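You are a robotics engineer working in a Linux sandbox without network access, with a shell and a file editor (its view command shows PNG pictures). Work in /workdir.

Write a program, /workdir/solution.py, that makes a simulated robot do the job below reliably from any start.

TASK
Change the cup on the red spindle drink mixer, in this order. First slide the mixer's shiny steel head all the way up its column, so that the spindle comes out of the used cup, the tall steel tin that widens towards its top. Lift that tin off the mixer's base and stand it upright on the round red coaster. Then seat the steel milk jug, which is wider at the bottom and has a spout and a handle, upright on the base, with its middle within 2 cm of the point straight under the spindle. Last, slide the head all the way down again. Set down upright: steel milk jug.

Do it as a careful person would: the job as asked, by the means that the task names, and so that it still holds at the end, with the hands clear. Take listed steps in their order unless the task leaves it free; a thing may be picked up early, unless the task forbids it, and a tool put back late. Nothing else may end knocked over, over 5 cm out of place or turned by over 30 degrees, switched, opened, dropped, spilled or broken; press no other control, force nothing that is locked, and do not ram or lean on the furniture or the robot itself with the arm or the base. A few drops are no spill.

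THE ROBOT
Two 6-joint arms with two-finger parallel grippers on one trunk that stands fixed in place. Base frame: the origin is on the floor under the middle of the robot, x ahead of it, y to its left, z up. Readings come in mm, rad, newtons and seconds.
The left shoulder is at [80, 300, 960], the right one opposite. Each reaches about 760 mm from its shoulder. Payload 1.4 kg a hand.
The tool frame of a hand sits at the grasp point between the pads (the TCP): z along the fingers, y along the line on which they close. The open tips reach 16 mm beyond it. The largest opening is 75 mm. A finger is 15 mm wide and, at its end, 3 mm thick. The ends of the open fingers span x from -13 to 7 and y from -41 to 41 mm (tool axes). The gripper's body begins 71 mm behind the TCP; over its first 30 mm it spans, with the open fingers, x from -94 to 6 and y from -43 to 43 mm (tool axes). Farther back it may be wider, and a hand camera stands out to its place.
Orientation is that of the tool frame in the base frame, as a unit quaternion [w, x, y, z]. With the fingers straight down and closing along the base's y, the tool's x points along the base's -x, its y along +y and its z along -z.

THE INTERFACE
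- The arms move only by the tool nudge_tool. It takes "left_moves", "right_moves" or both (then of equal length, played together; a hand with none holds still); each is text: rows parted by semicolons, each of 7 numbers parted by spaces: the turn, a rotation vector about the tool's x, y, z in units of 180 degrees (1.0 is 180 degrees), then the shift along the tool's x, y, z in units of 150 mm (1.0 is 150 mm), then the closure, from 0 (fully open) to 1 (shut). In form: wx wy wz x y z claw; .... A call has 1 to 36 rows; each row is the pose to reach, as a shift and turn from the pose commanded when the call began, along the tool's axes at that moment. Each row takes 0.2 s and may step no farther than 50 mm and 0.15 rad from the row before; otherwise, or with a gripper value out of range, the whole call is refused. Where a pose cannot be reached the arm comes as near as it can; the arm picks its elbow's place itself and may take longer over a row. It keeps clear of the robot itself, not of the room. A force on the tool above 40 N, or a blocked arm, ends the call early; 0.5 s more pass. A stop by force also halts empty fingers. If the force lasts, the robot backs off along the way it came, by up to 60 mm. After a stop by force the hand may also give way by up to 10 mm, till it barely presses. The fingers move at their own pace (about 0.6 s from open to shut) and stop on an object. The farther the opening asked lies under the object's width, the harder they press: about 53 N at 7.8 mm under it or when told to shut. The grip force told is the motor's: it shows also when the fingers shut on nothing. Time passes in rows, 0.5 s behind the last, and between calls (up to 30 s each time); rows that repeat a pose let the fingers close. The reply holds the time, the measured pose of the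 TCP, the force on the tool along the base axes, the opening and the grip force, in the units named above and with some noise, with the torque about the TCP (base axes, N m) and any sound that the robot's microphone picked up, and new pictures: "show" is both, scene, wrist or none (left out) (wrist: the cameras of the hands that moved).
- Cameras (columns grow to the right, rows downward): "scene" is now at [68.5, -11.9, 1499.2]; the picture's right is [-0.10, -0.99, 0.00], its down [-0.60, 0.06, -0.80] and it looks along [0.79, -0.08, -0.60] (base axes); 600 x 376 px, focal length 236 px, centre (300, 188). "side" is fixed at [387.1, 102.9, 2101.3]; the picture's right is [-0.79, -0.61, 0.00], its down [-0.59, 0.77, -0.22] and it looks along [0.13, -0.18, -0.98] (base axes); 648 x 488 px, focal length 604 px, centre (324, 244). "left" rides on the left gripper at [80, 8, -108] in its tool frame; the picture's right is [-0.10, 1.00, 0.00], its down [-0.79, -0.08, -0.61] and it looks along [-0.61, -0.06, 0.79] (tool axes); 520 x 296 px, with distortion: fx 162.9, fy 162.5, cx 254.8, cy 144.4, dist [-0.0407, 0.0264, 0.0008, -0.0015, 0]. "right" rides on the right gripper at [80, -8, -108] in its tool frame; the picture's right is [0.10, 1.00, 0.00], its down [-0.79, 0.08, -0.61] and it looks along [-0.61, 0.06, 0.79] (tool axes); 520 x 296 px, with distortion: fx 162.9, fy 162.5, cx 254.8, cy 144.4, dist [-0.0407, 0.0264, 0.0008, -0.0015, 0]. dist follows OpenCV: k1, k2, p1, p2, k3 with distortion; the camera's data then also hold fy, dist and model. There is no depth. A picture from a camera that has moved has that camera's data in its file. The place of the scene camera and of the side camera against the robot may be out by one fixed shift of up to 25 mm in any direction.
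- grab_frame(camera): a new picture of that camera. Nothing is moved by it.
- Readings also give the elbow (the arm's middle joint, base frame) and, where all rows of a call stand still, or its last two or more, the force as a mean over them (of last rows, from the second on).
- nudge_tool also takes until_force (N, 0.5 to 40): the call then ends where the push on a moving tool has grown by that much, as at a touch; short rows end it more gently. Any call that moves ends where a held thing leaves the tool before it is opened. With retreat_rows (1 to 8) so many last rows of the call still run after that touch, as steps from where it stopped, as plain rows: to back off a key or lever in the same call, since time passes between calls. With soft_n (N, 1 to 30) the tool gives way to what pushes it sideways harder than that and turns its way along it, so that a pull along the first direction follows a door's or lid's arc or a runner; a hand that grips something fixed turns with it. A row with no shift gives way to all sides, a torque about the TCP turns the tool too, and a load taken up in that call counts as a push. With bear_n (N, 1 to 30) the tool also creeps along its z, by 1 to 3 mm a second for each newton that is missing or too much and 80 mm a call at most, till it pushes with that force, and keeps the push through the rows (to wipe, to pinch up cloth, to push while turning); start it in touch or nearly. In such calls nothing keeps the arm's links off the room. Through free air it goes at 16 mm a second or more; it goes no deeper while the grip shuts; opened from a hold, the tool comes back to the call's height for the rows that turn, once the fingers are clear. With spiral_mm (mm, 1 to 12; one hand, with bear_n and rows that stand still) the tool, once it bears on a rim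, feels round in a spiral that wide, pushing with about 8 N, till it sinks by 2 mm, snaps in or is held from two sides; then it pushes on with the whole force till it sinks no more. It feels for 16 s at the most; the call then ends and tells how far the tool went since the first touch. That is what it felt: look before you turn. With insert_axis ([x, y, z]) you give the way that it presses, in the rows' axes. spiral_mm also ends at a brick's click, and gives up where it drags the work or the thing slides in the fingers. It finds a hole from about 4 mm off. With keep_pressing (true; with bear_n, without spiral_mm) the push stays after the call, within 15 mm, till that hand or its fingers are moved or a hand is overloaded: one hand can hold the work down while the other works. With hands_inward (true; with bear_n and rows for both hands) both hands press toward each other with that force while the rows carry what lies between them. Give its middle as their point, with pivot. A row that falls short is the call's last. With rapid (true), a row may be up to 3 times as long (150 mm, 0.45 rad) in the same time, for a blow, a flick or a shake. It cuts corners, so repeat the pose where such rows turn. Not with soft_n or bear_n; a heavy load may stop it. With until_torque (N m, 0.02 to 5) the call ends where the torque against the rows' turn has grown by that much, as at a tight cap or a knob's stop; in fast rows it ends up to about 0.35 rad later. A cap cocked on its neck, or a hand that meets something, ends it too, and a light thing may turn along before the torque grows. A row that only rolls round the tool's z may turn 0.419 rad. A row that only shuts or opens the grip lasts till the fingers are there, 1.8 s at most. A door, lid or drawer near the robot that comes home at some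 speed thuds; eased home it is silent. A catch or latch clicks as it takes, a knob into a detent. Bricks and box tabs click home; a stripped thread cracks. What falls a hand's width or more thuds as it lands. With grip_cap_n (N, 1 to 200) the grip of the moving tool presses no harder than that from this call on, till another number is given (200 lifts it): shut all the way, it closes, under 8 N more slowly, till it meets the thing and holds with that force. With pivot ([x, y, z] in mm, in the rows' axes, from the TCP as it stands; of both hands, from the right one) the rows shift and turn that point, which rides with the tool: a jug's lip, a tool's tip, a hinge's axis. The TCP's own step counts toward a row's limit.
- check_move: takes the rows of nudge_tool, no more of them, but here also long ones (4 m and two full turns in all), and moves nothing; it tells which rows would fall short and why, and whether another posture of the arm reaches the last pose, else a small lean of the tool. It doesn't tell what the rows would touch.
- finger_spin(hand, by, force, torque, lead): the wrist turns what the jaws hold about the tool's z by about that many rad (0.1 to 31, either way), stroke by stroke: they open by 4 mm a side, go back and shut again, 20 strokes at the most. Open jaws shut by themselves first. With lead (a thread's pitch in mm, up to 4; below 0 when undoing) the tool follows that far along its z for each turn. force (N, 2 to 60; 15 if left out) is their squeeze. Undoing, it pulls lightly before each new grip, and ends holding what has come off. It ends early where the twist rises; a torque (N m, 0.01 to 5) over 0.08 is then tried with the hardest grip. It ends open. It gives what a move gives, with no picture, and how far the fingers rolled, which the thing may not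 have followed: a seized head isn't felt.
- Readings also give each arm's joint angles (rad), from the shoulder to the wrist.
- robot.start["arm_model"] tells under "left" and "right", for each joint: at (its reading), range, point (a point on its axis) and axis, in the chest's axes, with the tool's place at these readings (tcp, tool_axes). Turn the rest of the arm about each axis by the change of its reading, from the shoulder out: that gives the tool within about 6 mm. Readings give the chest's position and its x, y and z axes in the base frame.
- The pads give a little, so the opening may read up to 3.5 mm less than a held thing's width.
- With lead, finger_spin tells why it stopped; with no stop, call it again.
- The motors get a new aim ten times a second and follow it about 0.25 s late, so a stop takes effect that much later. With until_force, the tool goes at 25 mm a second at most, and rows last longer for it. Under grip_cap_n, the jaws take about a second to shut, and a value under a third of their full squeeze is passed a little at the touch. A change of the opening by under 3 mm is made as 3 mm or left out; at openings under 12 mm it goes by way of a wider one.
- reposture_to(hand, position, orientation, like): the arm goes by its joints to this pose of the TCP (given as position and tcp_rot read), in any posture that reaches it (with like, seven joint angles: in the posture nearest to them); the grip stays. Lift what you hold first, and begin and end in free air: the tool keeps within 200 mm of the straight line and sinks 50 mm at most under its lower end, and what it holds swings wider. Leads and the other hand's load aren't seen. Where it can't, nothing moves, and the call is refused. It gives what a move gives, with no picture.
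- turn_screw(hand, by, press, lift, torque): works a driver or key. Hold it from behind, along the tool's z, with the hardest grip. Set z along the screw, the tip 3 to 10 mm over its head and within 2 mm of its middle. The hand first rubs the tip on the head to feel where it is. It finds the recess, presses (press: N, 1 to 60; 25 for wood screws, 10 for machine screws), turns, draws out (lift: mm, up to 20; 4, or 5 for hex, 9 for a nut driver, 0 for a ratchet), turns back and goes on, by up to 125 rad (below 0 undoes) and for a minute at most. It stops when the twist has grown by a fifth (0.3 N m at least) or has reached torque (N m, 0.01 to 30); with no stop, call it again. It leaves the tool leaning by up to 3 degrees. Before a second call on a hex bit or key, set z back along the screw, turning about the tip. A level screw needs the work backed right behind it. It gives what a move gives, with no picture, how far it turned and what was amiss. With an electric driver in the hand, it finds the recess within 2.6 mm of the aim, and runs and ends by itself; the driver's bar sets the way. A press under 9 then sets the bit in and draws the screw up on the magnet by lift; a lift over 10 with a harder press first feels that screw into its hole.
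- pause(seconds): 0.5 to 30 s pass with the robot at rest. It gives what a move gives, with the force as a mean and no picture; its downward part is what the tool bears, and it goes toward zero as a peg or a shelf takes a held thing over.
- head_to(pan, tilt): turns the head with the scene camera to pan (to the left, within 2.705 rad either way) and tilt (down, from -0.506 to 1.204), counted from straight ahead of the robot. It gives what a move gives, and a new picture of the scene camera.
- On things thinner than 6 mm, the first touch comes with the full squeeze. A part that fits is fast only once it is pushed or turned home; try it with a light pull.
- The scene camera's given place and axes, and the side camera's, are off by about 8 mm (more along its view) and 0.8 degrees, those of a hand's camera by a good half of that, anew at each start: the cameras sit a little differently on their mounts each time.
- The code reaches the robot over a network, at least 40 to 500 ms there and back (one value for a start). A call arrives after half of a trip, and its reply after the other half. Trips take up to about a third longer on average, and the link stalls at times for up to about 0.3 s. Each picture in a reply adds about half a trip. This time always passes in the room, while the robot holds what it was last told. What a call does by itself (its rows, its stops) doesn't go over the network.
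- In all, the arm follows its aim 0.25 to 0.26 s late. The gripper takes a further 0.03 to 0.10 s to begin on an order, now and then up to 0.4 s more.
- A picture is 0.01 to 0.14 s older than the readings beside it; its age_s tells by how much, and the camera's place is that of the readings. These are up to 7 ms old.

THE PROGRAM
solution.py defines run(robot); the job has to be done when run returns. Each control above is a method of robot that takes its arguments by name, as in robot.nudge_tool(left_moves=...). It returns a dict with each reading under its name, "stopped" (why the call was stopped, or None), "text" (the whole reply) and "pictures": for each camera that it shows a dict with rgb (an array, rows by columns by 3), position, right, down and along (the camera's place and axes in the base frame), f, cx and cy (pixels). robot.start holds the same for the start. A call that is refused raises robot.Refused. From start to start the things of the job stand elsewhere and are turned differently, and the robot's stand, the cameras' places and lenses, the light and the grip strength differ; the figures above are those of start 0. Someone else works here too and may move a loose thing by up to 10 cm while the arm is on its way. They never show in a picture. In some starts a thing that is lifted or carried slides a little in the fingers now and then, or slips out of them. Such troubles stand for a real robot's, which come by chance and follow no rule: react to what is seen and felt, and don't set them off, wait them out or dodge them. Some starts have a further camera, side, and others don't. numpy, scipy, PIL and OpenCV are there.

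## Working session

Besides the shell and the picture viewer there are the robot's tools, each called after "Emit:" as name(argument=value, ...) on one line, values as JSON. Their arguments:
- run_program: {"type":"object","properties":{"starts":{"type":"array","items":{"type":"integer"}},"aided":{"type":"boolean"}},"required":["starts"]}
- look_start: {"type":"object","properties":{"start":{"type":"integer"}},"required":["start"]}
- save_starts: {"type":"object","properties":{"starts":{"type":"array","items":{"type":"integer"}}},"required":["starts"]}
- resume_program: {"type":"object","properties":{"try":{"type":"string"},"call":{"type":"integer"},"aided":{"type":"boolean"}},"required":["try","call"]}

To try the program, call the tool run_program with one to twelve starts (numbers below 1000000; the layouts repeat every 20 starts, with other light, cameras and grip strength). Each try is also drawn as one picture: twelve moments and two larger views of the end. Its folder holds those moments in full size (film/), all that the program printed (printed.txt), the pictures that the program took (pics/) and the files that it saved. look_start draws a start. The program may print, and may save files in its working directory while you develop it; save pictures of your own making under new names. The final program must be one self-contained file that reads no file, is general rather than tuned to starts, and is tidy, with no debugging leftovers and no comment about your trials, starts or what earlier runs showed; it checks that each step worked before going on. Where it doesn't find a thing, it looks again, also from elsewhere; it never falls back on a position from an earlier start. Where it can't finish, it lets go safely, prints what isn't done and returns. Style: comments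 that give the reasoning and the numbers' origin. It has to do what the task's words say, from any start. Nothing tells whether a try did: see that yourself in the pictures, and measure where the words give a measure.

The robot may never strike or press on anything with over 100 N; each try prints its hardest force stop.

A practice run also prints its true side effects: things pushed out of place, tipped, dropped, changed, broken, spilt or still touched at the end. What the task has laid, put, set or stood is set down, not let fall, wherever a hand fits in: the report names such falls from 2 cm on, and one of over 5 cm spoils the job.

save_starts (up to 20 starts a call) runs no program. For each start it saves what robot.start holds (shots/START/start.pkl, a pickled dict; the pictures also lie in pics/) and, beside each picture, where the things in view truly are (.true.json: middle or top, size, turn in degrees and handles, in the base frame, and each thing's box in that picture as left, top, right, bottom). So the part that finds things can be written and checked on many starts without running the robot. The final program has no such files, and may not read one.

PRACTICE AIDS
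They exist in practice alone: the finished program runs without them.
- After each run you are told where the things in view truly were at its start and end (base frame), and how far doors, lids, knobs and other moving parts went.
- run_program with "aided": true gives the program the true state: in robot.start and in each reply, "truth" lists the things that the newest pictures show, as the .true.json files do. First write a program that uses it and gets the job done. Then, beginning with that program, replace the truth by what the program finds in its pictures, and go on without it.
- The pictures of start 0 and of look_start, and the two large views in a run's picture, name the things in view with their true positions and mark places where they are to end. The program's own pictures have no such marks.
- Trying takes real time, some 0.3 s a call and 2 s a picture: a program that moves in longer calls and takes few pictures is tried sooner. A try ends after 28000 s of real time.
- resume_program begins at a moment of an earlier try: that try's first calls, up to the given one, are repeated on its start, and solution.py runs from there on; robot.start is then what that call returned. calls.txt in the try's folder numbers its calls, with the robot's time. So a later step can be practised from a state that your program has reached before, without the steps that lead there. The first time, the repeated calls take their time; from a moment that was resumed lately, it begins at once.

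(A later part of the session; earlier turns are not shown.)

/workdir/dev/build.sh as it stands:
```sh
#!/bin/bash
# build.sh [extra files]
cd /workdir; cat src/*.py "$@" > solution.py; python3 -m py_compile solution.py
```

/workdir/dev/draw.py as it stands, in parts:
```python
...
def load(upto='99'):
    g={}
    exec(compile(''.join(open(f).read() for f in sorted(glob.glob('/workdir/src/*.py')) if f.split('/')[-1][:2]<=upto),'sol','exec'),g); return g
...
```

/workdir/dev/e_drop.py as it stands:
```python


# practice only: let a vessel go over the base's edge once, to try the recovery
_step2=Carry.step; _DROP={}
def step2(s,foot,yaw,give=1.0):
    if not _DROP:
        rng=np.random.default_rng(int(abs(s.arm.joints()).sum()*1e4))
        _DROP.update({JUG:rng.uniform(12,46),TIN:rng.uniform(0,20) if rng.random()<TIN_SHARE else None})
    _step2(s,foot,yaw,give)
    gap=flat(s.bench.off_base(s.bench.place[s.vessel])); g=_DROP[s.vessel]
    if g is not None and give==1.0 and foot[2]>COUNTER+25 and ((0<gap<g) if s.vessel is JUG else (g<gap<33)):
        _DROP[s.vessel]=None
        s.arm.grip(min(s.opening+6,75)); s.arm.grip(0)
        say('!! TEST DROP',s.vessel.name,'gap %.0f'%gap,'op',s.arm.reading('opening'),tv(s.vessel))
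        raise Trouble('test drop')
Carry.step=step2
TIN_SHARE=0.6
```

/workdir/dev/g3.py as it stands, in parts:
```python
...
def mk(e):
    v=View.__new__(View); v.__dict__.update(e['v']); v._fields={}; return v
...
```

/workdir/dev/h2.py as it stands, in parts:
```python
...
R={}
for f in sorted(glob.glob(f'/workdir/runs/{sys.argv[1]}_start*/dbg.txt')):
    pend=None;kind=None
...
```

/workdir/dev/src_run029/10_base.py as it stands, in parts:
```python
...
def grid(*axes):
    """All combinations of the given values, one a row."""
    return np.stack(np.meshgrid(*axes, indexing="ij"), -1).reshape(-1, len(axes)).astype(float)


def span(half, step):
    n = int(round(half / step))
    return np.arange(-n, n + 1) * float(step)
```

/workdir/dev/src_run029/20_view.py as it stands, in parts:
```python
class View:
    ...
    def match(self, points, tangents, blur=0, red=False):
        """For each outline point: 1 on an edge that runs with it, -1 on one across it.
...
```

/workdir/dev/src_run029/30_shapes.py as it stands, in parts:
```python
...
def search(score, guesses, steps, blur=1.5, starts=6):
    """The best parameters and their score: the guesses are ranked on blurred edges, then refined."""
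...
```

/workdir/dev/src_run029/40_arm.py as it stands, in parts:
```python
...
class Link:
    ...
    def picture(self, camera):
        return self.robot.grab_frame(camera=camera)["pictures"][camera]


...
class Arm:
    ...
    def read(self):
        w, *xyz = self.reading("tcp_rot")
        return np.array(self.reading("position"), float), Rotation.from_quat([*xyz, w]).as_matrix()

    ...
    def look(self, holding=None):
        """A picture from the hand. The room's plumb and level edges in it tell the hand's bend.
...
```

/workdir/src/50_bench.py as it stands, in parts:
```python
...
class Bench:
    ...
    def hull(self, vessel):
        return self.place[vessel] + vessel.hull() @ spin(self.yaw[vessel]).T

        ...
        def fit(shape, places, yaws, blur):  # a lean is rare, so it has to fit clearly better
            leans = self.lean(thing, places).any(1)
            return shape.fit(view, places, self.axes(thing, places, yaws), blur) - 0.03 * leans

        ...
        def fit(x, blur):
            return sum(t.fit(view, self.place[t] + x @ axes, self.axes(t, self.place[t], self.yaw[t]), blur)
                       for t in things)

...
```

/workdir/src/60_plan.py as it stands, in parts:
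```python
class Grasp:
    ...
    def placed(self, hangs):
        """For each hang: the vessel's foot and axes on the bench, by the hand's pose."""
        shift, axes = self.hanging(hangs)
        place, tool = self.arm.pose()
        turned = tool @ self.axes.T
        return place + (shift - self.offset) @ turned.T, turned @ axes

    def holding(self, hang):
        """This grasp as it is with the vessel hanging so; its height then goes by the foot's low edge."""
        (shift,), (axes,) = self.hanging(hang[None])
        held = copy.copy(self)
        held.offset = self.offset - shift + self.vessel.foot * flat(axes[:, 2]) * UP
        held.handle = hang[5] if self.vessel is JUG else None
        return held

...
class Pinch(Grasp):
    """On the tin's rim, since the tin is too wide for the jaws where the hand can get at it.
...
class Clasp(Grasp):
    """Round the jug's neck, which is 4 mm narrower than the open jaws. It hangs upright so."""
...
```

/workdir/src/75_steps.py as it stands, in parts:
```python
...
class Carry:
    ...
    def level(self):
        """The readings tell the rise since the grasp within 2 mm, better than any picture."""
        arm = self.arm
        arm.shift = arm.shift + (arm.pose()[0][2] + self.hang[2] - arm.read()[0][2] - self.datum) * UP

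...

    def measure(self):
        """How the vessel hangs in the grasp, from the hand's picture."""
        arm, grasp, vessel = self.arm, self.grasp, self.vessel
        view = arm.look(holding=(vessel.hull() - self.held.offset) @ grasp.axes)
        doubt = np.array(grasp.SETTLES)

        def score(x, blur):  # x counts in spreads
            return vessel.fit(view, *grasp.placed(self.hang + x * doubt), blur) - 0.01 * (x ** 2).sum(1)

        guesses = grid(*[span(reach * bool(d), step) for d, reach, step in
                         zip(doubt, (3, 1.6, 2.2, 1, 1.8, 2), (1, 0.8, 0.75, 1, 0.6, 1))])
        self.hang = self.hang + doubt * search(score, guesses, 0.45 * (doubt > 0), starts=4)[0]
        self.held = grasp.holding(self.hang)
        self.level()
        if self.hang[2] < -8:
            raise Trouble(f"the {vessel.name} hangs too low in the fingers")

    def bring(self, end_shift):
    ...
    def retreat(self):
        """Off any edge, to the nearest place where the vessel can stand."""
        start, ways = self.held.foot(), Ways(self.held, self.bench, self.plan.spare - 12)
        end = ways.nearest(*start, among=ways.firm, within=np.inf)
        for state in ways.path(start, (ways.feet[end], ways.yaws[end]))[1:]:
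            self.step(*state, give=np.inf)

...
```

```bash
cd /workdir; cat src/70_lookout.py; sed -n 75,135p src/50_bench.py
```

```text
class Lookout:
    """Keeps the bench up to date with the head's camera, and sets the hands right by it."""

    GAZES = (0.0, 0.68), (-0.4, 0.75), (0.4, 0.75)  # pan and tilt; the first shows the raised head too
    MOVED = 15  # the head's camera places things within 8 mm

    def __init__(self, link, arms, bench):
        self.link, self.arms, self.bench = link, arms, bench
        self.errors = {}

    def scene(self, gaze):
        """The head's picture, levelled by the room's edges and shifted to agree on the mixer; None without it."""
        bench = self.bench
        view = View(self.link.call("head_to", pan=gaze[0], tilt=gaze[1])["pictures"]["scene"])
        if gaze in self.errors:
            level, shift = self.errors[gaze]
            view.axes = view.axes @ level
        else:
            found = view.room_turn(np.radians(grid(*[span(2, 2)] * 3)))
            level = np.eye(3) if found is None else turn(found)
            view.axes = view.axes @ level
            if MIXER in bench.place:
                shift, score = bench.displacement(view, [MIXER], (8, 6, 6))
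            else:
                seat, yaw, score = bench.find_mixer(view)
            if score < 0.2:
                return None
            if MIXER not in bench.place:
                shift = (seat[2] - COUNTER - BASE_HEIGHT) * UP
                bench.place[MIXER] = seat - shift
                bench.yaw[MIXER] = bench.yaw[HEAD] = yaw
            self.errors[gaze] = level, shift
        view.eye = view.eye - shift
        return view

    def views(self):
        """Pictures from more and more places: the head's gazes, then each hand's."""
        for gaze in self.GAZES:
            view = self.scene(gaze)
            if view is not None:
                yield view
        if MIXER in self.bench.place:
            for arm in self.arms:
                for y in (250, 0):
                    yield arm.face(np.array([self.bench.place[MIXER][0] - 80, y * arm.side, COUNTER]), 0)
                arm.park()

    def spot(self, view, thing, radius=None):
        """Whether the view shows the thing: still in its place, or clearly in another, which is then noted."""
        bench = self.bench
        known, stayed = bench.place.get(thing), 0.0
        if known is not None:
            place, score = bench.find(view, thing, known, 12)
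            stayed = score if score and flat(place - known) <= self.MOVED else 0.0
            if thing is JUG and stayed > Bench.CLEAR and not radius:
                bench.see_handle(view, place)
        place, score = bench.find(view, thing, known, radius) if radius else bench.find(view, thing)
        if score > max(Bench.CLEAR, stayed + 0.05) and (known is None or flat(place - known) > self.MOVED):
            bench.note(view, thing, place)
            return True
        # The tin hides most of the coaster that it stands on.
        covered = thing is COASTER and known is not None and flat(bench.place.get(TIN, 0) - known) < Coaster.RADIUS
        return stayed > Bench.FAINT or covered

    def survey(self):
        """Find all the things of the job. The arms are parked."""
        bench, missing, seen = self.bench, [HEAD, TIN, JUG, COASTER], []
        for view in self.views():
            seen.append(view)
            if bench.edge is None:
                bench.edge = bench.find_edge(view)
            if HEAD in missing:
                lift, score = bench.find_lift(view)
                if score > 0.08:
                    bench.set_lift(lift)
                    missing.remove(HEAD)
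            missing = [thing for thing in missing if thing is HEAD or not self.spot(view, thing)]
            if not missing:
                return
        if not seen or HEAD in missing:
            raise Trouble("no picture shows the mixer with its head")
        # Where no picture shows a thing clearly, the best of them has to do; a closer look comes before any grasp.
        for thing in missing:
            view, place, score = max(((view, *bench.find(view, thing)) for view in seen), key=lambda found: found[2])
            if score < Bench.LIKELY:
                raise Trouble(f"no picture shows the {thing.name}")
            bench.note(view, thing, place)

    def watch(self, arm, held):
        """With a vessel in hand: whether another loose thing has been moved."""
        view = self.scene(self.GAZES[0])
        if view is None:
            return False
        view = view.without(*arm.hulls(), self.bench.hull(held))
        things = [thing for thing in (TIN, JUG, COASTER) if thing is not held]
        before = [self.bench.place[thing] for thing in things]
        for thing in things:
            self.spot(view, thing, 110)
        return any(flat(self.bench.place[thing] - place) > 0 for thing, place in zip(things, before))

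    def align(self, arm, view, things, doubt):
        """Set an arm right by things that its picture shows. Doubt is as in Bench.displacement."""
        bench, thing = self.bench, things[0]
        shift, score = bench.displacement(view, things, doubt)
        gone = score < Bench.FAINT
        if thing not in (MIXER, HEAD):
            place, elsewhere = bench.find(view, thing, bench.place[thing], 110)
            gone = gone or (elsewhere > score + 0.05 and flat(place - shift - bench.place[thing]) > self.MOVED)
            if gone:
                del bench.place[thing]
        if gone:
            raise Trouble(f"the {arm.name} hand's camera doesn't show the {thing.name} where it stood")
        arm.correct(view, shift)

    def align_held(self, arm, vessel, foot, axes):
        """Set an arm right by the vessel that it holds: the head's camera sees that and the goal alike."""
        view = self.scene(self.GAZES[0])
        if view is None:
            return
        view = view.without(*arm.hulls())
        shift, score = search(lambda x, blur: vessel.fit(view, foot + x, axes, blur) - 0.01 * (flat(x) / 5.5) ** 2,
                              grid(span(15, 3), span(12, 3), [0]), (2, 2, 0), blur=0.7, starts=3)
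        if score > 0.04:  # the hand hides half of it or more, so this is no surer than the arm's own look
            arm.shift = arm.shift - shift / 2

    def sight(self, arm, thing, yaw):
        """Face a thing and set the arm right by it; for one on the mixer's base or close to it, by the mixer."""
        bench = self.bench
        view = arm.face(bench.place[thing], yaw)
        # Unsighted, the arm and the head's camera disagree by up to 40 mm; from posture to posture, by 10.
        doubt = (10, 8, 7) if arm.sighted else (16, 16, 14)
        if bench.by_base(thing):
            self.align(arm, view, [MIXER], doubt)
            for vessel in (TIN, JUG):
                before = bench.place[vessel]
                if vessel is thing or bench.over_base(before):
                    self.refine(view, vessel)
                    # Pictures that differ by little show the same place, and their mean is nearer to it.
                    off = bench.place[vessel] - before
                    if flat(off) < 25 and abs(off[2]) < 3:
                        bench.place[vessel] = before + off / 2
            return
        if thing is JUG:
            place, score = bench.find(view, JUG, bench.place[JUG], 30)
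            if score > Bench.LIKELY:
                bench.see_handle(view, place)
        self.align(arm, view, [thing], doubt)

    def refine(self, view, vessel):
        """Take a vessel's place from a hand's picture."""
        bench = self.bench
        expected = bench.place.pop(vessel)
        place, score = bench.find(view, vessel, expected, 45)
        if score < Bench.FAINT or (score < Bench.LIKELY and flat(place - expected) > self.MOVED):
            raise Trouble(f"the hand's camera doesn't show the {vessel.name} where it should stand")
        bench.note(view, vessel, place)
            return flat(off) < Coaster.RADIUS - TIN.foot
        return max(flat(off), flat(off + Jug.MIDDLE * heading(self.yaw[JUG]))) < 20 - self.doubt

    def supposing(self, vessel, place, turned=0):
        """A copy, to plan with, in which a vessel stands elsewhere."""
        other = copy.copy(self)
        other.place, other.yaw = {**self.place, vessel: place}, {**self.yaw, vessel: self.yaw[vessel] + turned}
        return other

    def from_seat(self, places):
        return (places - self.place[MIXER]) @ spin(self.yaw[MIXER])

    def off_base(self, places):
        """The level way to each place from the nearest point of the mixer's base."""
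        local = self.from_seat(places)
        return (local - np.clip(local, *np.transpose(Mixer.BASE))) * (1, 1, 0) @ spin(-self.yaw[MIXER])

    def over_base(self, places):
        return flat(self.off_base(places)) == 0

    def by_base(self, thing):
        """On the base, or so near it that a vessel which seems upright may be leaning on its edge."""
        return flat(self.off_base(self.place[thing])) < JUG.foot + 20

    def grounded(self, thing, places):
        """The places at the height where the thing would rest there."""
        rise = np.where(self.over_base(places), BASE_HEIGHT, 0.0)
        if thing is COASTER:
            rise = rise + Coaster.THICK
        elif COASTER in self.place:
            rise = rise + Coaster.THICK * (flat(places - self.place[COASTER]) < Coaster.RADIUS)
        return places * (1, 1, 0) + (COUNTER + rise[..., None]) * UP

    def propped(self, vessel, places):
        """Those of the places where a vessel that has slipped can lean, at the height of its foot's middle then.

        Its underside lies on the base's edge. Its rounded side touches the counter 0.85 radii from its middle.
        """
        gap = flat(self.off_base(places))
        rise = vessel.foot * BASE_HEIGHT / np.hypot(gap + 0.85 * vessel.foot, BASE_HEIGHT)
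        return (places * (1, 1, 0) + (COUNTER + rise[:, None]) * UP)[(gap > 0) & (gap < vessel.foot + 3)]

    def lean(self, thing, places):
        """Rotation vectors: a vessel whose foot is raised beside the base leans away from it."""
        if thing not in (TIN, JUG):
            return 0 * places
        out, rise = self.off_base(places), places[..., 2] - COUNTER
        angle = (rise > Coaster.THICK) * np.arcsin(np.clip(rise, 0, BASE_HEIGHT) / thing.foot)
        return np.cross(UP, out) * (angle / (flat(out) + 1e-9))[..., None]

    def axes(self, thing, places, yaws):
        return turn(self.lean(thing, places)) @ spin(yaws)

    def firm(self, vessel, places):
        """Whether a vessel would stand on one level there, with 8 mm to spare."""
        around = places[..., None, :] + (vessel.foot + 8) * heading(np.arange(0, 360, 30))
        return np.ptp(self.grounded(vessel, around)[..., 2], axis=-1) == 0

    def hull(self, vessel):
        return self.place[vessel] + vessel.hull() @ spin(self.yaw[vessel]).T
```

```bash
cd /workdir; python3 - <<'E'
import re
p='src/75_steps.py'; s=open(p).read()
s=s.replace('''    def measure(self):
        """How the vessel hangs in the grasp, from the hand's picture."""
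        arm, grasp, vessel = self.arm, self.grasp, self.vessel
        view = arm.look(holding=(vessel.hull() - self.held.offset) @ grasp.axes)
        doubt = np.array(grasp.SETTLES)
''','''    def measure(self, slid=False):
        """How the vessel hangs in the grasp, from the hand's picture. A slide takes it up to twice as far."""
        arm, grasp, vessel = self.arm, self.grasp, self.vessel
        view = arm.look(holding=(vessel.hull() - self.held.offset) @ grasp.axes)
        doubt = np.array(grasp.SETTLES) * (1 + slid)
''')
s=s.replace('''        self.held = grasp.holding(self.hang)
        self.level()
        if self.hang[2] < -8:
''','''        self.held = grasp.holding(self.hang)
        self.datum += slid * min(self.hang[2], 0)
        self.level()
        if self.hang[2] < -8 and not slid:
''')
s=s.replace('''        """Off any edge, to the nearest place where the vessel can stand."""
''','''        """Off any edge, to the nearest place where the vessel can stand."""
        self.measure(slid=True)
''')
open(p,'w').write(s)
E
sed -n 1,30p src/20_view.py; cat dev/draw.py | head -20
cat > dev/u1.py <<'E'
from g3 import *
import sys
np.set_printoptions(precision=1,suppress=True,linewidth=200)
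class FA:
    def __init__(s,e): s.e=e; s.side=1 if e['arm']=='left' else -1
    def pose(s): return s.e['pose']
def meas(view,grasp,prior,k,blur=None,starts=4):
    vessel=grasp.vessel; doubt=np.array(grasp.SETTLES)*k
    def score(x,blur): return vessel.fit(view,*grasp.placed(prior+x*doubt),blur)-0.01*(x**2).sum(1)
    guesses=grid(*[span(reach*bool(d),step) for d,reach,step in zip(doubt,(3,1.6,2.2,1,1.8,2),(1,0.8,0.75,1,0.6,1))])
    kw={} if blur is None else dict(blur=blur)
    x,sc=search(score,guesses,0.45*(doubt>0),starts=starts,**kw)
    return prior+doubt*x,sc
n=0
for d in sorted(glob.glob('/workdir/runs/031_*'))[:int(sys.argv[1])]:
    L=open(d+'/dbg.txt').read().split('\n'); ev=pickle.load(open(d+'/ev.pkl','rb'))
    plan=None; hs={}
    for l in L:
        w=l.split()
        if len(w)>2 and w[2]=='PLAN': plan=w[3:7]
        if len(w)>2 and w[2]=='HANG': hs[int(w[1])]=(plan,np.array(l.split('[')[1].split(']')[0].split(),float))
    for e in ev:
        if e['kind']=='look' and e['held'] and e['i'] in hs:
            plan,h=hs[e['i']]; arm=FA(e); v=mk(e)
            gr=Clasp(arm,int(plan[3])) if plan[0]=='jug' else Pinch(arm,int(plan[2]),int(plan[3]))
            off=np.array([12,0,-10,0,0,0.]) if plan[0]=='tin' else np.array([10,0,-6,0,0,0.])
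            r=[(meas(v,gr,h-o,k,b)[0]-h)[:5] for o,k,b in ((0*off,2,None),(off,2,None),(off,2,3))]
            print(d[-3:],plan,*r,flush=True)
E
timeout 500 python3 dev/u1.py 3
```

```text
class View:
    """A picture with its camera, and the picture's edges."""

    def __init__(self, picture):
        self.rgb = np.ascontiguousarray(picture["rgb"], np.uint8)
        self.eye = np.array(picture["position"], float)
        self.axes = np.array([picture[k] for k in ("right", "down", "along")], float)
        self.f = np.array([picture["f"], picture.get("fy", picture["f"])], float)
        # The camera's data count from the picture's corner, arrays from the first pixel's middle.
        self.centre = np.array([picture["cx"], picture["cy"]], float) - 0.5
        self.dist = np.array(picture.get("dist", np.zeros(5)), float)
        self.hidden = np.zeros(self.rgb.shape[:2], np.uint8)
        self._fields = {}

    def project(self, points):
        """Pixels of points; those behind or far beside the camera land off the picture."""
        c = (points - self.eye) @ self.axes.T
        depth = np.maximum(c[..., 2], 1e-3)
        x, y = np.clip(c[..., 0] / depth, -3, 3), np.clip(c[..., 1] / depth, -3, 3)
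        if self.dist.any():
            k1, k2, p1, p2, k3 = self.dist
            rr = x * x + y * y
            gain = 1 + rr * (k1 + rr * (k2 + rr * k3))
            x, y = (x * gain + 2 * p1 * x * y + p2 * (rr + 2 * x * x),
                    y * gain + p1 * (rr + 2 * y * y) + 2 * p2 * x * y)
        return np.stack([x, y], -1) * self.f + self.centre

    def rays(self, pixels):
        slopes = ((np.asarray(pixels, float) - self.centre) / self.f).reshape(-1, 1, 2)
import sys,glob,pickle
sys.path.insert(0,'/workdir/dev')
from cam import row,col,save,pose
def load(upto='99'):
    g={}
    exec(compile(''.join(open(f).read() for f in sorted(glob.glob('/workdir/src/*.py')) if f.split('/')[-1][:2]<=upto),'sol','exec'),g); return g
import numpy as np, cv2
np.set_printoptions(precision=1,suppress=True,linewidth=200)
def dots(v,Ps,sc=3,pad=15,flip=None,box=None):
    if not isinstance(Ps,list): Ps=[Ps]
    uv=np.concatenate([v.project(P.reshape(-1,3)) for P in Ps]); H,W=v.rgb.shape[:2]
    l,t=np.clip(uv.min(0)-pad,0,[W-20,H-20]).astype(int); r,b=np.clip(uv.max(0)+pad,[l+20,t+20],[W,H]).astype(int)
    if box: l,t,r,b=box
    im=cv2.resize(v.rgb[t:b,l:r],None,fx=sc,fy=sc,interpolation=cv2.INTER_CUBIC)
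    im=(255*(im/255.)**0.75).astype(np.uint8)
    for P,c in zip(Ps,[(0,255,0),(0,255,255),(255,0,255),(255,255,0),(0,0,255)]*3):
        for u in (v.project(P.reshape(-1,3))+0.5-[l,t])*sc-0.5: cv2.circle(im,tuple(np.round(u*16).astype(int)),16,c,-1,cv2.LINE_AA,4)
    if flip is None: flip=v.dist.any()
    return im[::-1,::-1].copy() if flip else im
215 ['jug', 'left', '0', '20'] [6.2 1.1 1.8 1.  4.5] [-2.   0.   0.  -0.3 -2.4] [-1.2  0.   0.  -0.3 -1.7]
215 ['jug', 'left', '0', '20'] [ 6.3  2.8  2.7 -1.7  1.2] [ 6.9  2.7  2.7 -1.4  1.6] [ 5.2  3.4  2.7 -2.3 -1.1]
215 ['tin', 'right', '-1', '35'] [0. 0. 0. 0. 0.] [ 1.4  1.1  0.4 -0.9  0.8] [ 1.4  1.1  0.4 -0.9  0.8]
215 ['tin', 'right', '-1', '45'] [0. 0. 0. 0. 0.] [-3.1  0.   0.4 -0.4 -1.5] [-3.1  0.1  0.4 -0.4 -1.5]
215 ['tin', 'right', '-1', '45'] [0. 0. 0. 0. 0.] [ 0.5  0.6  0.4 -0.4  0. ] [-5.8 -2.2 19.3  0.5  0. ]
215 ['tin', 'left', '1', '45'] [0. 0. 0. 0. 0.] [-2.2  1.7 -1.4 -0.9 -1.1] [-2.2  1.7 -1.4 -0.9 -1.1]
215 ['tin', 'left', '1', '45'] [0. 0. 0. 0. 0.] [-4.   1.1 11.8  0.4  0. ] [-4.   1.1 11.8  0.4  0. ]
215 ['jug', 'right', '0', '20'] [ 0.9  0.3  0.9  0.  -0.4] [-0.2  0.   0.   0.  -0.1] [-0.2  0.   0.   0.  -0.1]
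216 ['jug', 'right', '0', '20'] [0. 0. 0. 0. 0.] [-0.2  0.   0.   0.  -0.1] [0.7 0.  0.  0.  0.8]
216 ['jug', 'right', '0', '20'] [0. 0. 0. 0. 0.] [-0.2  0.  -0.   0.  -0.1] [-0.2  0.  -0.   0.  -0.1]
216 ['tin', 'right', '-1', '25'] [0. 0. 0. 0. 0.] [ 0.5  0.6  0.4 -0.9  0.8] [ 0.5  0.6  0.4 -0.9  0.8]
217 ['tin', 'right', '-1', '30'] [0. 0. 0. 0. 0.] [-0.3  0.   0.1  0.   0. ] [-0.3  0.   0.1  0.   0. ]
217 ['tin', 'right', '-1', '30'] [0. 0. 0. 0. 0.] [-0.5  0.  -0.2 -0.4  0.4] [ 0.5 -0.6 -0.5  0.5  0.8]
217 ['jug', 'right', '0', '20'] [0.  0.  0.  0.  0.3] [-2.9  0.4 -0.9 -0.3 -1.9] [-0.2  0.4  0.  -0.3  0. ]
217 ['jug', 'right', '0', '20'] [0.  0.  0.  0.  0.3] [-2.9  1.  -0.9 -1.  -1.9] [-0.1  1.1  0.9 -1.7 -2.2]
217 ['jug', 'right', '0', '20'] [0. 0. 0. 0. 0.] [ 0.6  0.  -0.   0.   0.8] [-0.1  0.   0.3  0.  -0.3]
```

```bash
cd /workdir; dev/build.sh; awk 'length>120' solution.py; timeout 300 python3 dev/t2.py 4 2>&1 | tail -8
```

```text
4 M670,-190 J515,86 C549,314 | jug l+0 p20 -20>-20 640,-25 h10 n0/9 | tin r-1 p30 10>30 535,50 h30 n10/24 | tin l+1 p45 -30>0 - h20 n0/19 | jug r+0 p20 10>0 - h30 n11/12 50s
```

```bash
cd /workdir; dev/build.sh dev/log.py dev/e_drop.py; cat dev/s.sh
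```

```text
#!/bin/bash
# s.sh run pattern [n]
grep -E "$2" /workdir/runs/$1/dbg.txt | sed -E 's/ +/ /g; s/\[ /[/g; s/\. /  /g; s/ +/ /g; s/the commanded pose.*//; s/\.\]/]/g' | cut -c1-${4:-170} | head -${3:-60}
```

Emit:
run_program(starts=[223,219], aided=true)

```text
start 223: the program ran to its end; ended at 493 s after 161 calls; force stops 0; side effects: mixing tin tipped; mixing tin was dropped, not set down; picture: runs/032_start223/film.png
truly, at the start (base frame, mm): mixer head middle [684.0, -240.0, 1215.0], slid to -0.0 (shut 0.0, open 120.0); mixing tin middle [670.0, -240.0, 985.0], turned 0.0 degrees; cork coaster middle [535.0, 252.0, 902.0], turned -80.0 degrees; steel milk jug middle [594.0, 44.0, 955.0], turned 0.0 degrees; drink mixer base top [670.0, -240.0, 920.0], turned -90.0 degrees; mixer spindle middle [670.0, -240.0, 1038.0], turned to 0.0 degrees (shut 0.0, open 360.0); mixer speed knob middle [760.0, -295.0, 933.0], turned to 0.0 degrees (shut 0.0, open 120.0); drink mixer middle [705.0, -240.0, 1116.0], turned -90.0 degrees; rocks glass middle [780.0, 160.0, 943.0], turned 0.0 degrees; rocks glass middle [800.0, 380.0, 943.0], turned 0.0 degrees; garnish drawer middle [692.0, -26.0, 751.0], slid to 0.0 (shut 0.0, open 400.0)
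truly, at the end (base frame, mm): mixer head middle [684.0, -240.0, 1334.0], slid to 119.5 (shut 0.0, open 120.0); mixing tin middle [526.0, -96.0, 936.0], turned 71.0 degrees; cork coaster middle [535.0, 252.0, 902.0], turned -80.0 degrees; steel milk jug middle [658.0, -6.0, 955.0], turned 29.0 degrees; drink mixer base top [670.0, -240.0, 920.0], turned -90.0 degrees; mixer spindle middle [670.0, -240.0, 1157.0], turned to -0.0 degrees (shut 0.0, open 360.0)
truly, parts that move: mixer head slides from 0 (shut) to 120 (open) mm: -0 at the start, -0 to 120 on the way, 119.5 at the end; mixer spindle turns from 0 (shut) to 360 (open) degrees: 0 at the start, 0 to 0 on the way, -0 at the end; mixer speed knob turns from 0 (shut) to 120 (open) degrees: 0 at the start, 0 to 0 on the way, 0 at the end; garnish drawer slides from 0 (shut) to 400 (open) mm: 0 at the start, 0 to 0 on the way, 0 at the end; press ram slides from 0 (shut) to 75 (open) mm: -0 at the start, -0 to -0 on the way, -0 at the end
Trouble: the right hand is held up.
Trouble: no picture shows the tin.
Trouble: no picture shows the tin.
Trouble: no picture shows the tin.
Trouble: no arm has a clear way for the tin.
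Trouble: no arm has a clear way for the tin.
Trouble: no arm has a clear way for the tin.
Trouble: no arm has a clear way for the tin.
Not done: stand the tin on the coaster; seat the jug under the spindle; slide the head down.

start 219: the program ran to its end; ended at 602 s after 238 calls; force stops 0; side effects: none; picture: runs/032_start219/film.png
truly, at the start (base frame, mm): mixer head middle [684.0, -190.0, 1215.0], slid to -0.0 (shut 0.0, open 120.0); mixing tin middle [670.0, -190.0, 985.0], turned 0.0 degrees; cork coaster middle [522.0, 323.0, 902.0], turned 78.0 degrees; steel milk jug middle [622.0, 95.0, 955.0], turned 0.0 degrees; drink mixer base top [670.0, -190.0, 920.0], turned -90.0 degrees; mixer spindle middle [670.0, -190.0, 1038.0], turned to 0.0 degrees (shut 0.0, open 360.0); mixer speed knob middle [760.0, -245.0, 933.0], turned to 0.0 degrees (shut 0.0, open 120.0); drink mixer middle [705.0, -190.0, 1116.0], turned -90.0 degrees; rocks glass middle [780.0, 210.0, 943.0], turned 0.0 degrees; garnish drawer middle [692.0, 24.0, 751.0], slid to 0.0 (shut 0.0, open 400.0); rocks glass middle [800.0, 430.0, 943.0], turned 0.0 degrees
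truly, at the end (base frame, mm): mixer head middle [684.0, -190.0, 1215.0], slid to -0.0 (shut 0.0, open 120.0); mixing tin middle [524.0, 321.0, 970.0], turned 58.0 degrees; cork coaster middle [522.0, 323.0, 902.0], turned 78.0 degrees; steel milk jug middle [680.0, -190.0, 975.0], turned -7.0 degrees; drink mixer base top [670.0, -190.0, 920.0], turned -90.0 degrees; mixer spindle middle [670.0, -190.0, 1038.0], turned to -0.0 degrees (shut 0.0, open 360.0)
truly, parts that move: mixer head slides from 0 (shut) to 120 (open) mm: -0 at the start, -0 to 120 on the way, -0 at the end; mixer spindle turns from 0 (shut) to 360 (open) degrees: 0 at the start, 0 to 0 on the way, -0 at the end; mixer speed knob turns from 0 (shut) to 120 (open) degrees: 0 at the start, 0 to 0 on the way, 0 at the end; garnish drawer slides from 0 (shut) to 400 (open) mm: 0 at the start, 0 to 0 on the way, 0 at the end; press ram slides from 0 (shut) to 75 (open) mm: -0 at the start, -0 to -0 on the way, -0 at the end
Trouble: test drop.
Done.
```

```bash
cd /workdir; dev/s.sh 032_start223 'PLAN|HANG|!!|step|retreat|let_go|grip' 200 190 | tail -42; echo; dev/s.sh 032_start219 'PLAN|HANG|!!|retreat' 200 190
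```

```text
139.9 49 step foot [575.3 46.2 909.3] op 72.2 miss [-0.3 -1.3 0.7] trim [1.8 0.4 13.4] go -----+ T[586.2 50.2 909 ] tilt 0 yaw 10.0
139.9 50 HANG [6.7 0 0.5 0 0.5 -4.4] bend [1.5 -2.7 -0.2] handle 6 T[586.2 50.2 909 ] tilt 0 yaw 10.0
144.7 51 step foot [596.1 29.8 911.5] op 72.2 miss [-0.9 0.9 -1.5] trim [1.1 0.9 12.4] go ------ T[600.2 33.2 911 ] tilt 0 yaw 10.0
146.3 52 step foot [609.3 15.2 908.5] op 72.2 miss [0.7 -0.2 1.5] trim [-0.1 -0.7 7.3] go --+--- T[613.3 18.7 908 ] tilt 0 yaw 12.0
148.5 53 step foot [623.5 2.7 906.6] op 72.2 miss [1.5 -2.7 3.4] trim [0.7 -2.4 9.7] go --+--- T[625.9 5.8 904 ] tilt 1 yaw 19.0
150.9 54 step foot [642.9 -12.9 926.3] op 72.2 miss [-2.9 -2.1 -16.3] trim [2.1 -1.6 4.7] go ------ T[642 -10.8 925 ] tilt 1 yaw 29.0
152.0 56 HANG [8.5 -0.3 0.8 0.5 1.1 -6.2] bend [1.7 -1.6 -0.4] handle 23 T[643 -10.8 925 ] tilt 1 yaw 29.0
158.1 58 step foot [637.7 -16.3 908.2] op 72.2 miss [2.3 1.3 1.8] trim [1.5 -2 -0.5] go --+--- T[640.1 -15 909 ] tilt 1 yaw 30.0
159.3 59 step foot [638.7 -14.9 908.2] op 72.2 miss [1.3 -0.1 1.8] trim [2 -1.6 0.8] go --+--+ T[640.1 -14 910 ] tilt 1 yaw 30.0
160.5 60 step foot [638.8 -15.3 905 ] op 72.2 miss [-0.1 0.5 -1.8] trim [1.9 -1.1 -0.5] go --+--+ T[640.1 -14 907 ] tilt 1 yaw 30.0
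161.8 61 step foot [640.3 -14.9 897.2] op 72.2 miss [-1.5 0 2.8] trim [2.3 -1.9 -12.4] go -++-++ T[642 -14.8 900 ] tilt 1 yaw 29.0
163.0 62 step foot [642.9 -13.4 897.3] op 72.2 miss [-4.2 -1.5 -5.1] trim [-0.2 -1.2 -15.9] go -++--+ T[644 -13.8 900 ] tilt 0 yaw 29.0
165.4 64 grip 75.0 74.9 0.1 T[670 -240 920] tilt 0 yaw 0.0 T[644 -13.8 900 ] tilt 0 yaw 29.0
168.0 65 let_go foot [587.1 -41.8 933.1] op 74.9 trim [0 0 0] T[644 -13.8 900 ] tilt 0 yaw 29.0
176.1 70 PLAN tin right -1 30 0.0 [524.5 6.1 900 ] 30.0 spare 6 cost 1252/3203
190.2 72 PLAN tin right -1 30 0.0 [524.5 6.1 900 ] 30.0 spare 6 cost 1262/3212
212.3 82 grip 0 8.0 51.7 T[668 -243 919] tilt 2 yaw 4.0 T[644 -13.8 900 ] tilt 0 yaw 29.0
214.1 83 step foot [673.9 -241.6 926.7] op 7.6 miss [-3.4 1.8 3.3] trim [1.8 -1.3 0.2] go -+-+-- T[670 -245 927] tilt 1 yaw 4.0
214.1 84 HANG [-2.3 -2.2 -1.4 -0.2 0.2 0 ] bend [2.4 -1.8 -1 ] handle 0 T[670 -245 927] tilt 1 yaw 4.0
217.2 85 step foot [657 -239.2 928.1] op 7.6 miss [-1.4 2 1.9] trim [-1.7 2.6 10 ] go +-+-++ T[656 -243 929] tilt 0 yaw 1.0
219.0 86 step foot [643.9 -225.1 929.7] op 7.6 miss [-0.1 0.1 0.3] trim [-1.9 2.3 10.1] go +-+-++ T[644 -229 930] tilt 1 yaw -4.0
222.7 88 step foot [634.8 -209.3 929.5] op 7.6 miss [1.4 -0.7 0.5] trim [-1 1.8 10.5] go +-+-++ T[636 -213 930] tilt 1 yaw -7.0
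224.3 89 step foot [624.4 -200 931.3] op 7.6 miss [0.6 1.2 -1.3] trim [-0.3 2.6 9.5] go +-+-++ T[626 -203 930] tilt 1 yaw -7.0
225.7 90 step foot [609.6 -195.8 931.2] op 7.6 miss [0.4 0.8 -1.2] trim [-0.2 2.9 8.6] go +-+-++ T[611 -199 931] tilt 1 yaw -7.0
227.1 91 step foot [594.6 -190.9 931.2] op 7.6 miss [0.4 -0.3 -1.2] trim [0.1 2.4 7.7] go +-+-++ T[597 -194 930] tilt 1 yaw -7.0
228.7 92 step foot [579.1 -180 931.3] op 7.6 miss [0.9 -0 -1.3] trim [0.3 2.6 6.8] go +-+-++ T[582 -183 931] tilt 1 yaw -6.0
232.4 94 grip 13.6 14.1 0.5 T[575 -182 915] tilt 4 yaw -19.0 T[644 -13.8 900 ] tilt 0 yaw 29.0
234.0 95 grip 0 2.7 52.2 T[596 -181 914] tilt 6 yaw -45.0 T[644 -13.8 900 ] tilt 0 yaw 29.0
234.0 95 !! TEST DROP tin gap 20 op 2.7 T[596 -181 914] tilt 6 yaw -45.0
234.0 95 !! TROUBLE in bring test drop
236.7 97 !! TROUBLE in step the right hand is held up
236.7 97 step foot [611.8 -175.9 936.5] op 2.7 miss [-4.4 -3.8 -26.1] trim [-1.2 -1 -13.6] go ++-+-+ T[600 -179 935] tilt 6 yaw -45.0
239.8 99 !! MOVED mixing tin [-71 85 -81] yaw 71.0 tilt 84 L [-295.9 569.8 107.5] R [-14.8 -38.4 57 ]
239.8 99 grip 28.0 27.4 0.1 T[527 -94 886] tilt 84 yaw 71.0 T[644 -13.8 900 ] tilt 0 yaw 29.0
278.1 115 !! TROUBLE in survey no picture shows the tin
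312.7 128 !! TROUBLE in survey no picture shows the tin
353.8 141 !! TROUBLE in survey no picture shows the tin
394.6 154 PLAN tin left 1 17 0.0 [689.5 156.1 900 ] 0.0 spare -18 cost 210674/212675
419.6 156 !! TROUBLE in follow no arm has a clear way for the tin
445.6 159 !! TROUBLE in follow no arm has a clear way for the tin
467.4 160 !! TROUBLE in follow no arm has a clear way for the tin
492.9 161 !! TROUBLE in follow no arm has a clear way for the tin

 87.2 28 PLAN tin right -1 30 -10.0 [512.2 -15.6 900 ] 30.0 spare 6 cost 1215/3565
114.4 30 PLAN tin right -1 30 0.0 [512.2 -15.6 900 ] 30.0 spare 6 cost 1091/3441
145.3 44 HANG [-1.4 -2.3 0.3 -1.6 -0.9 0 ] bend [0.1 -0.8 -0.7] handle -1 T[669 -196 924] tilt 2 yaw 0.0
192.7 68 HANG [-2.7 -3.1 -0.5 -0.5 -3.8 0 ] bend [-0.5 -1 0.7] handle 31 T[521 -6 908] tilt 4 yaw 31.0
217.6 81 PLAN tin left 1 45 -20.0 None 0.0 spare 6 cost 869/870
247.9 83 PLAN tin left 1 45 -30.0 None 0.0 spare 6 cost 853/854
279.7 97 HANG [-0 0.2 1.2 -1.6 0.2 60.1] bend [1.3 1.2 0.2] handle 30 T[528 -8 909] tilt 2 yaw 29.0
332.3 125 HANG [-0 0.2 0.9 -1.6 -0.6 60.1] bend [0.2 1 0.9] handle 61 T[527 318 922] tilt 3 yaw 59.0
356.9 139 PLAN jug right 0 20 20.0 None 10.0 spare 6 cost 887/887
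364.4 141 PLAN jug right 0 20 20.0 None 10.0 spare 6 cost 883/883
392.1 156 HANG [1.8 0.5 -0.9 0.2 0.8 -16.4] bend [-0.9 -0.3 0.6] handle 4 T[607 95.4 909 ] tilt 1 yaw 2.0
423.1 171 !! MOVED steel milk jug [-1 15 -24] yaw -7.0 tilt 17 L [-347.1 465.2 127.1] R [-9 1.8 52.3]
425.4 172 !! TEST DROP jug gap 26 op 0.0 T[641.1 -68.1 898 ] tilt 17 yaw -7.0
425.4 172 !! TROUBLE in bring test drop
437.8 178 PLAN jug right 0 20 10.0 None 10.0 spare 6 cost 501/501
451.3 180 PLAN jug right 0 20 10.0 None 10.0 spare 6 cost 501/501
489.7 197 HANG [-0.9 0.7 -2.7 -0.8 4.3 -16.3] bend [-0.6 -0.8 -0.2] handle -7 T[643.1 -84.3 923 ] tilt 4 yaw -6.0
511.1 207 HANG [0.4 0.9 -1.5 -0.3 4.2 -17.2] bend [-0.7 -1.3 1.1] handle -6 T[667.1 -182.3 932 ] tilt 3 yaw -6.0
579.7 231 !! call nudge_tool None ['heard: thud']
```

```bash
cd /workdir; python3 - <<'E'
import pickle,numpy as np
from scipy.spatial.transform import Rotation as R
np.set_printoptions(precision=1,suppress=True,linewidth=220)
L=pickle.load(open('runs/032_start223/log.pkl','rb'))
for h,rng in (('left',range(50,60)),('right',range(89,99))):
  for i in rng:
    r=L[i]; c=r.get('command')
    w,*x=r[h+'_tcp_rot']; A=R.from_quat([*x,w]).as_matrix()
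    print(i+1,r['control'],np.array(r[h+'_position']),'cmd-read',None if c is None else (c[0]-r[h+'_position'],np.degrees(R.from_matrix(c[1]@A.T).as_rotvec())),'q',np.degrees(np.array(r[h+'_joint angles'])[[0,1,3,4,5,6]]),'F',np.array(r[h+'_contact_force']),r['stopped'])
E
```

```text
51 nudge_tool [ 302.4  391.6 1125. ] cmd-read (array([ 306. , -360.1,  -85.1]), array([ 13.1, -31.6, -12.2])) q [-22.7 -20.9  93.2  68.4  87.8   3.2] F [ 1.1 -1.3  1.4] None
52 nudge_tool [ 302.4  391.6 1125. ] cmd-read (array([ 318.2, -376.2,  -92.1]), array([ 13. , -30.8,  -9.6])) q [-22.7 -20.9  93.2  68.4  87.8   3.2] F [ 0.2 -0.3  0.2] None
53 nudge_tool [ 302.4  391.6 1125. ] cmd-read (array([ 333.5, -391.6,  -91.1]), array([ 14.7, -29.7,  -2.1])) q [-22.7 -20.9  93.2  68.4  87.8   3.2] F [ 0.2 -0.2 -0.3] None
54 nudge_tool [ 302.4  391.6 1125. ] cmd-read (array([ 350.7, -407.4,  -81.9]), array([ 17.1, -28.9,   7.9])) q [-22.7 -20.9  93.2  68.4  87.8   3.2] F [ 0.1 -0.1 -0.3] None
55 head_to [ 302.4  391.6 1125. ] cmd-read None q [-22.7 -20.9  93.2  68.4  87.8   3.2] F [1.6 0.3 0. ] None
56 grab [ 302.4  391.6 1125. ] cmd-read None q [-22.7 -20.9  93.2  68.4  87.8   3.2] F [1.6 0.3 0. ] None
57 head_to [ 302.4  391.6 1125. ] cmd-read None q [-22.7 -20.9  93.2  68.4  87.7   3.2] F [-0.3 -0.8  0.2] None
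58 nudge_tool [ 302.4  391.6 1125. ] cmd-read (array([ 348.3, -410.3,  -97.1]), array([ 16.4, -28.3,   8.3])) q [-22.7 -20.9  93.2  68.4  87.7   3.2] F [ 0.4  0.4 -0.1] None
59 nudge_tool [ 302.4  391.6 1125. ] cmd-read (array([ 349.3, -409.6,  -95.9]), array([ 17. , -28.4,   7.8])) q [-22.7 -20.9  93.2  68.4  87.7   3.2] F [ 0.8 -1.  -0.8] None
60 nudge_tool [ 302.4  391.6 1125. ] cmd-read (array([ 348.9, -409.3, -101.4]), array([ 16.8, -28.6,   7.8])) q [-22.7 -20.9  93.2  68.4  87.7   3.2] F [0.8 0.  0.1] None
90 nudge_tool [ 611.5 -234.9 1046.4] cmd-read (array([ 3.8,  3.3, 20.1]), array([ 1.1, -3.6, -0.4])) q [ 10.4  23.2  79.2  19.6 105.4  12.6] F [5.7 0.  0.9] None
91 nudge_tool [ 596.5 -230.1 1046.4] cmd-read (array([ 4.1,  2.6, 18.9]), array([ 1.3, -3.6, -0.3])) q [ 11.3  19.9  83.8  18.3 106.3  13.1] F [10.5  1.8  0.3] None
92 nudge_tool [ 581.8 -219.9 1046.3] cmd-read (array([ 4.4,  3.1, 17.9]), array([ 1.2, -3.8, -0.5])) q [ 13.   17.1  87.4  17.7 107.3  14. ] F [ 3.7  0.3 -0.9] None
93 nudge_tool [ 580.5 -220.4 1042.3] cmd-read (array([0., 0., 0.]), array([0., 0., 0.])) q [ 12.9  17.3  87.5  18.3 107.   13.7] F [ 1.1  0.1 -0.7] None
94 nudge_tool [ 580.5 -220.4 1042.3] cmd-read (array([0., 0., 0.]), array([0., 0., 0.])) q [ 12.9  17.3  87.5  18.3 107.   13.7] F [ 0.4  0.5 -0.9] None
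95 nudge_tool [ 581.5 -219.8 1043.4] cmd-read (array([-1. , -0.6, -1.1]), array([-0.2,  0.4,  0.3])) q [ 13.   17.4  87.5  18.  107.2  14. ] F [-0.7 -0.7 -0.5] None
96 grab [ 581.5 -219.8 1043.4] cmd-read None q [ 13.   17.4  87.5  18.  107.2  14. ] F [-0.7 -0.7 -0.5] None
97 nudge_tool [ 586.3 -216.5 1064.4] cmd-read (array([  1.8,  -1.7, -10.1]), array([ 0.7, -1.8, -0. ])) q [ 13.1  18.8  80.8  23.4 107.1  14.2] F [-8.9 -1.7 -6.4] None
98 nudge_tool [ 585.1 -216.4 1076.4] cmd-read (array([  1.2,  -0.1, -12. ]), array([ 0.5, -1.1,  0.1])) q [ 13.3  19.8  75.8  28.6 107.4  14.2] F [-6.4 -2.  -4.7] None
99 nudge_tool [ 583.2 -217.4 1074. ] cmd-read (array([ 3.1,  0.9, -9.6]), array([ 0.8, -1.9,  0.1])) q [ 13.3  19.8  76.   29.1 107.4  14. ] F [0.4 0.3 1.6] None
```

```bash
cd /workdir; python3 - <<'E'
import pickle,numpy as np
from scipy.spatial.transform import Rotation as R
np.set_printoptions(precision=1,suppress=True,linewidth=220)
L=pickle.load(open('runs/032_start223/log.pkl','rb'))
for h,rng in (('right',range(50,60)),):
  for i in rng:
    r=L[i]; c=r.get('command')
    w,*x=r[h+'_tcp_rot']; A=R.from_quat([*x,w]).as_matrix()
    print(i+1,r['control'],np.array(r[h+'_position']),'cmd-read',None if c is None else (c[0]-r[h+'_position'],np.degrees(R.from_matrix(c[1]@A.T).as_rotvec())),'q',np.degrees(np.array(r[h+'_joint angles'])[[0,1,3,4,5,6]]),'F',np.array(r[h+'_contact_force']),r['stopped'])
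for i in (92,53): print(i+1,L[i]['text'][:700],'\n')
E
grep -n "" runs/032_start223/calls.txt | sed -n '92,98p' | cut -c1-300
```

```text
51 nudge_tool [ 602.9   27.8 1006.2] cmd-read (array([ 5.5,  3.7, 33.7]), array([ 2.9, -4.4, -0.3])) q [ 37.2  40.2  68.9   4.9 115.7   8.4] F [-0.2  1.2 -3.1] None
52 nudge_tool [ 615.6   13.7 1002.8] cmd-read (array([ 5. ,  1.7, 30.1]), array([ 2.5, -3.8, -0.1])) q [ 34.5  40.2  69.7   3.5 111.2   6.2] F [ 4.2  4.3 -2.3] None
53 nudge_tool [629.6   0.5 999.9] cmd-read (array([ 6.3, -0.5, 34. ]), array([ 2.2, -4.3, -0. ])) q [ 30.2  40.2  70.    2.7 100.    2.3] F [ 2.   2.2 -3.1] None
54 nudge_tool [ 646.1  -16.4 1019.4] cmd-read (array([ 7. ,  0.6, 23.7]), array([ 1.4, -3.9,  0.2])) q [24.9 40.5 66.2  4.6 85.4 -2.8] F [-4.2 -1.  -3.6] None
55 head_to [ 646.2  -16.5 1019.5] cmd-read None q [24.9 40.5 66.2  4.6 85.4 -2.8] F [-4.7 -1.8 -3.9] None
56 grab [ 646.2  -16.5 1019.5] cmd-read None q [24.9 40.5 66.2  4.6 85.4 -2.8] F [-4.7 -1.8 -3.9] None
57 head_to [ 646.4  -16.6 1019.7] cmd-read None q [24.8 40.6 66.1  4.6 85.4 -2.8] F [-4.8 -1.2 -2.9] None
58 nudge_tool [ 643.5  -19.5 1004. ] cmd-read (array([ 7.2,  0.8, 23.9]), array([ 1.8, -3.9, -0.1])) q [24.7 40.4 69.   3.  85.  -3.8] F [ 2.   1.7 -0.1] None
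59 nudge_tool [ 644.2  -19.  1003.9] cmd-read (array([ 7.5,  1. , 25.2]), array([ 1.9, -3.7, -0.2])) q [24.7 40.4 69.4  2.1 85.2 -3.3] F [ 0.7 -0.2 -1.2] None
60 nudge_tool [ 644.   -19.4 1000.7] cmd-read (array([ 7.3,  1.7, 22.9]), array([ 1.8, -3.7, -0.3])) q [24.7 40.5 70.1  1.3 85.1 -3.4] F [-6.3 -2.  -3.9] None
93 time_s: 231.0
left_position: [302.1, 390.9, 1124.5]
left_tcp_rot: [0.334, -0.204, 0.919, 0.039]
left_contact_force: [-0.9, 0.2, 0.2]
left_mean force: [0.47, 0.24, 0.63]
left_ft_torque: [0.0, -0.01, -0.01]
left_opening: 74.9
left_gripper_force: 0.1
left_joint angles: [-0.394, -0.367, 0.0, 1.628, 1.196, 1.532, 0.056]
left_elbow: [-8.9, 270.9, 1205.8]
right_position: [580.5, -220.4, 1042.3]
right_tcp_rot: [0.488, 0.077, 0.869, -0.018]
right_contact_force: [1.1, 0.1, -0.7]
right_mean force: [1.07, -0.09, 0.13]
right_ft_torque: [0.0, 0.02, 0.06]
right_opening: 14.1
right_gripper_force: 0.0
right_joint angles: [0.225, 0.302, 0.0, 1.527, 0.319, 1.868, 0.239]
right_elbow: [156.2, -278.0, 1211.9]
rig 

54 time_s: 150.9
left_position: [302.4, 391.6, 1125.0]
left_tcp_rot: [0.335, -0.204, 0.919, 0.038]
left_contact_force: [0.1, -0.1, -0.3]
left_ft_torque: [0.03, 0.01, 0.01]
left_opening: 74.9
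left_gripper_force: 0.0
left_joint angles: [-0.396, -0.365, 0.0, 1.627, 1.194, 1.532, 0.056]
left_elbow: [-9.0, 270.9, 1207.0]
right_position: [646.1, -16.4, 1019.4]
right_tcp_rot: [0.547, -0.219, 0.796, 0.14]
right_contact_force: [-4.2, -1.0, -3.6]
right_ft_torque: [0.0, -0.02, -0.04]
right_opening: 72.2
right_gripper_force: 51.8
right_joint angles: [0.435, 0.707, 0.0, 1.155, 0.08, 1.491, -0.049]
right_elbow: [234.1, -218.9, 1161.0]
right joints allow a turn about the tool's z of: [2.094, -1.92]
chest posi 

92:92 228.7 s nudge_tool
93:93 231.0 s nudge_tool
94:94 232.4 s nudge_tool
95:95 234.0 s nudge_tool
96:96 234.1 s grab_frame
97:97 236.7 s nudge_tool
98:98 237.7 s nudge_tool
```

```bash
cd /workdir; python3 - <<'E'
import pickle,numpy as np,glob,collections,re
L=pickle.load(open('runs/032_start223/log.pkl','rb'))
print(repr(L[92]['text'][690:]))
print(L[92].keys())
C=collections.Counter(); ex={}
for f in sorted(glob.glob('runs/02[5-9]_*/log.pkl')+glob.glob('runs/03*/log.pkl')):
    for i,r in enumerate(pickle.load(open(f,'rb'))):
        for l in r['text'].split('\n'):
            if not re.match(r'(left_|right_|time_s|chest|head pan|left joints|right joints|truth)',l):
                k=re.sub(r'[-\d.]+','#',l)[:150]; C[k]+=1; ex[k]=(f[5:-8],i+1,r['stopped'])
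for k,n in C.most_common(30): print(n,k,ex[k])
E
```

```text
"211.9]\nright hand out of reach, approached as far as the arm can: row 1 (row 1: the arm can't take that pose from this posture; short by 0.0 mm and 0.07 rad)\nright joints allow a turn about the tool's z of: [1.745, -2.269]\nchest position: [0.0, 0.0, 960.0]\nchest axes: [[1.0, 0.0, 0.0], [0.0, 1.0, 0.0], [0.0, 0.0, 1.0]]\nhead pan, tilt: [-0.002, 0.681]"
dict_keys(['stopped', 'text', 'time_s', 'left_position', 'left_tcp_rot', 'left_contact_force', 'left_mean force', 'left_ft_torque', 'left_opening', 'left_gripper_force', 'left_joint angles', 'left_elbow', 'right_position', 'right_tcp_rot', 'right_contact_force', 'right_mean force', 'right_ft_torque', 'right_opening', 'right_gripper_force', 'right_joint angles', 'right_elbow', 'right hand out of reach, approached as far as the arm can', "right joints allow a turn about the tool's z of", 'chest position', 'chest axes', 'head pan, tilt', 'truth', 'control', 'command'])
1530 taken ('032_start223', 156, None)
23 heard: thud ('032_start219', 231, None)
8 stopped in row # (right hand): the held thing left the tool; the commanded pose is now the measured one ('031_start233', 316, 'stopped in row 1 (right hand): the held thing left the tool; the commanded pose is now the measured one')
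4 stopped in row # (left hand): the held thing left the tool; the commanded pose is now the measured one ('028_start87', 49, 'stopped in row 4 (left hand): the held thing left the tool; the commanded pose is now the measured one')
2 heard: thud, thud, thud ('031_start219', 112, None)
2 right hand out of reach, approached as far as the arm can: row # (row #: the arm can't take that pose from this posture; short by # mm and # rad) ('032_start223', 93, None)
1 heard: thud, thud ('031_start216', 88, None)
1 right hand out of reach, approached as far as the arm can: row # (row #: joint # at its end (# is at the shoulder); short by # mm and # rad) ('031_start223', 121, None)
```

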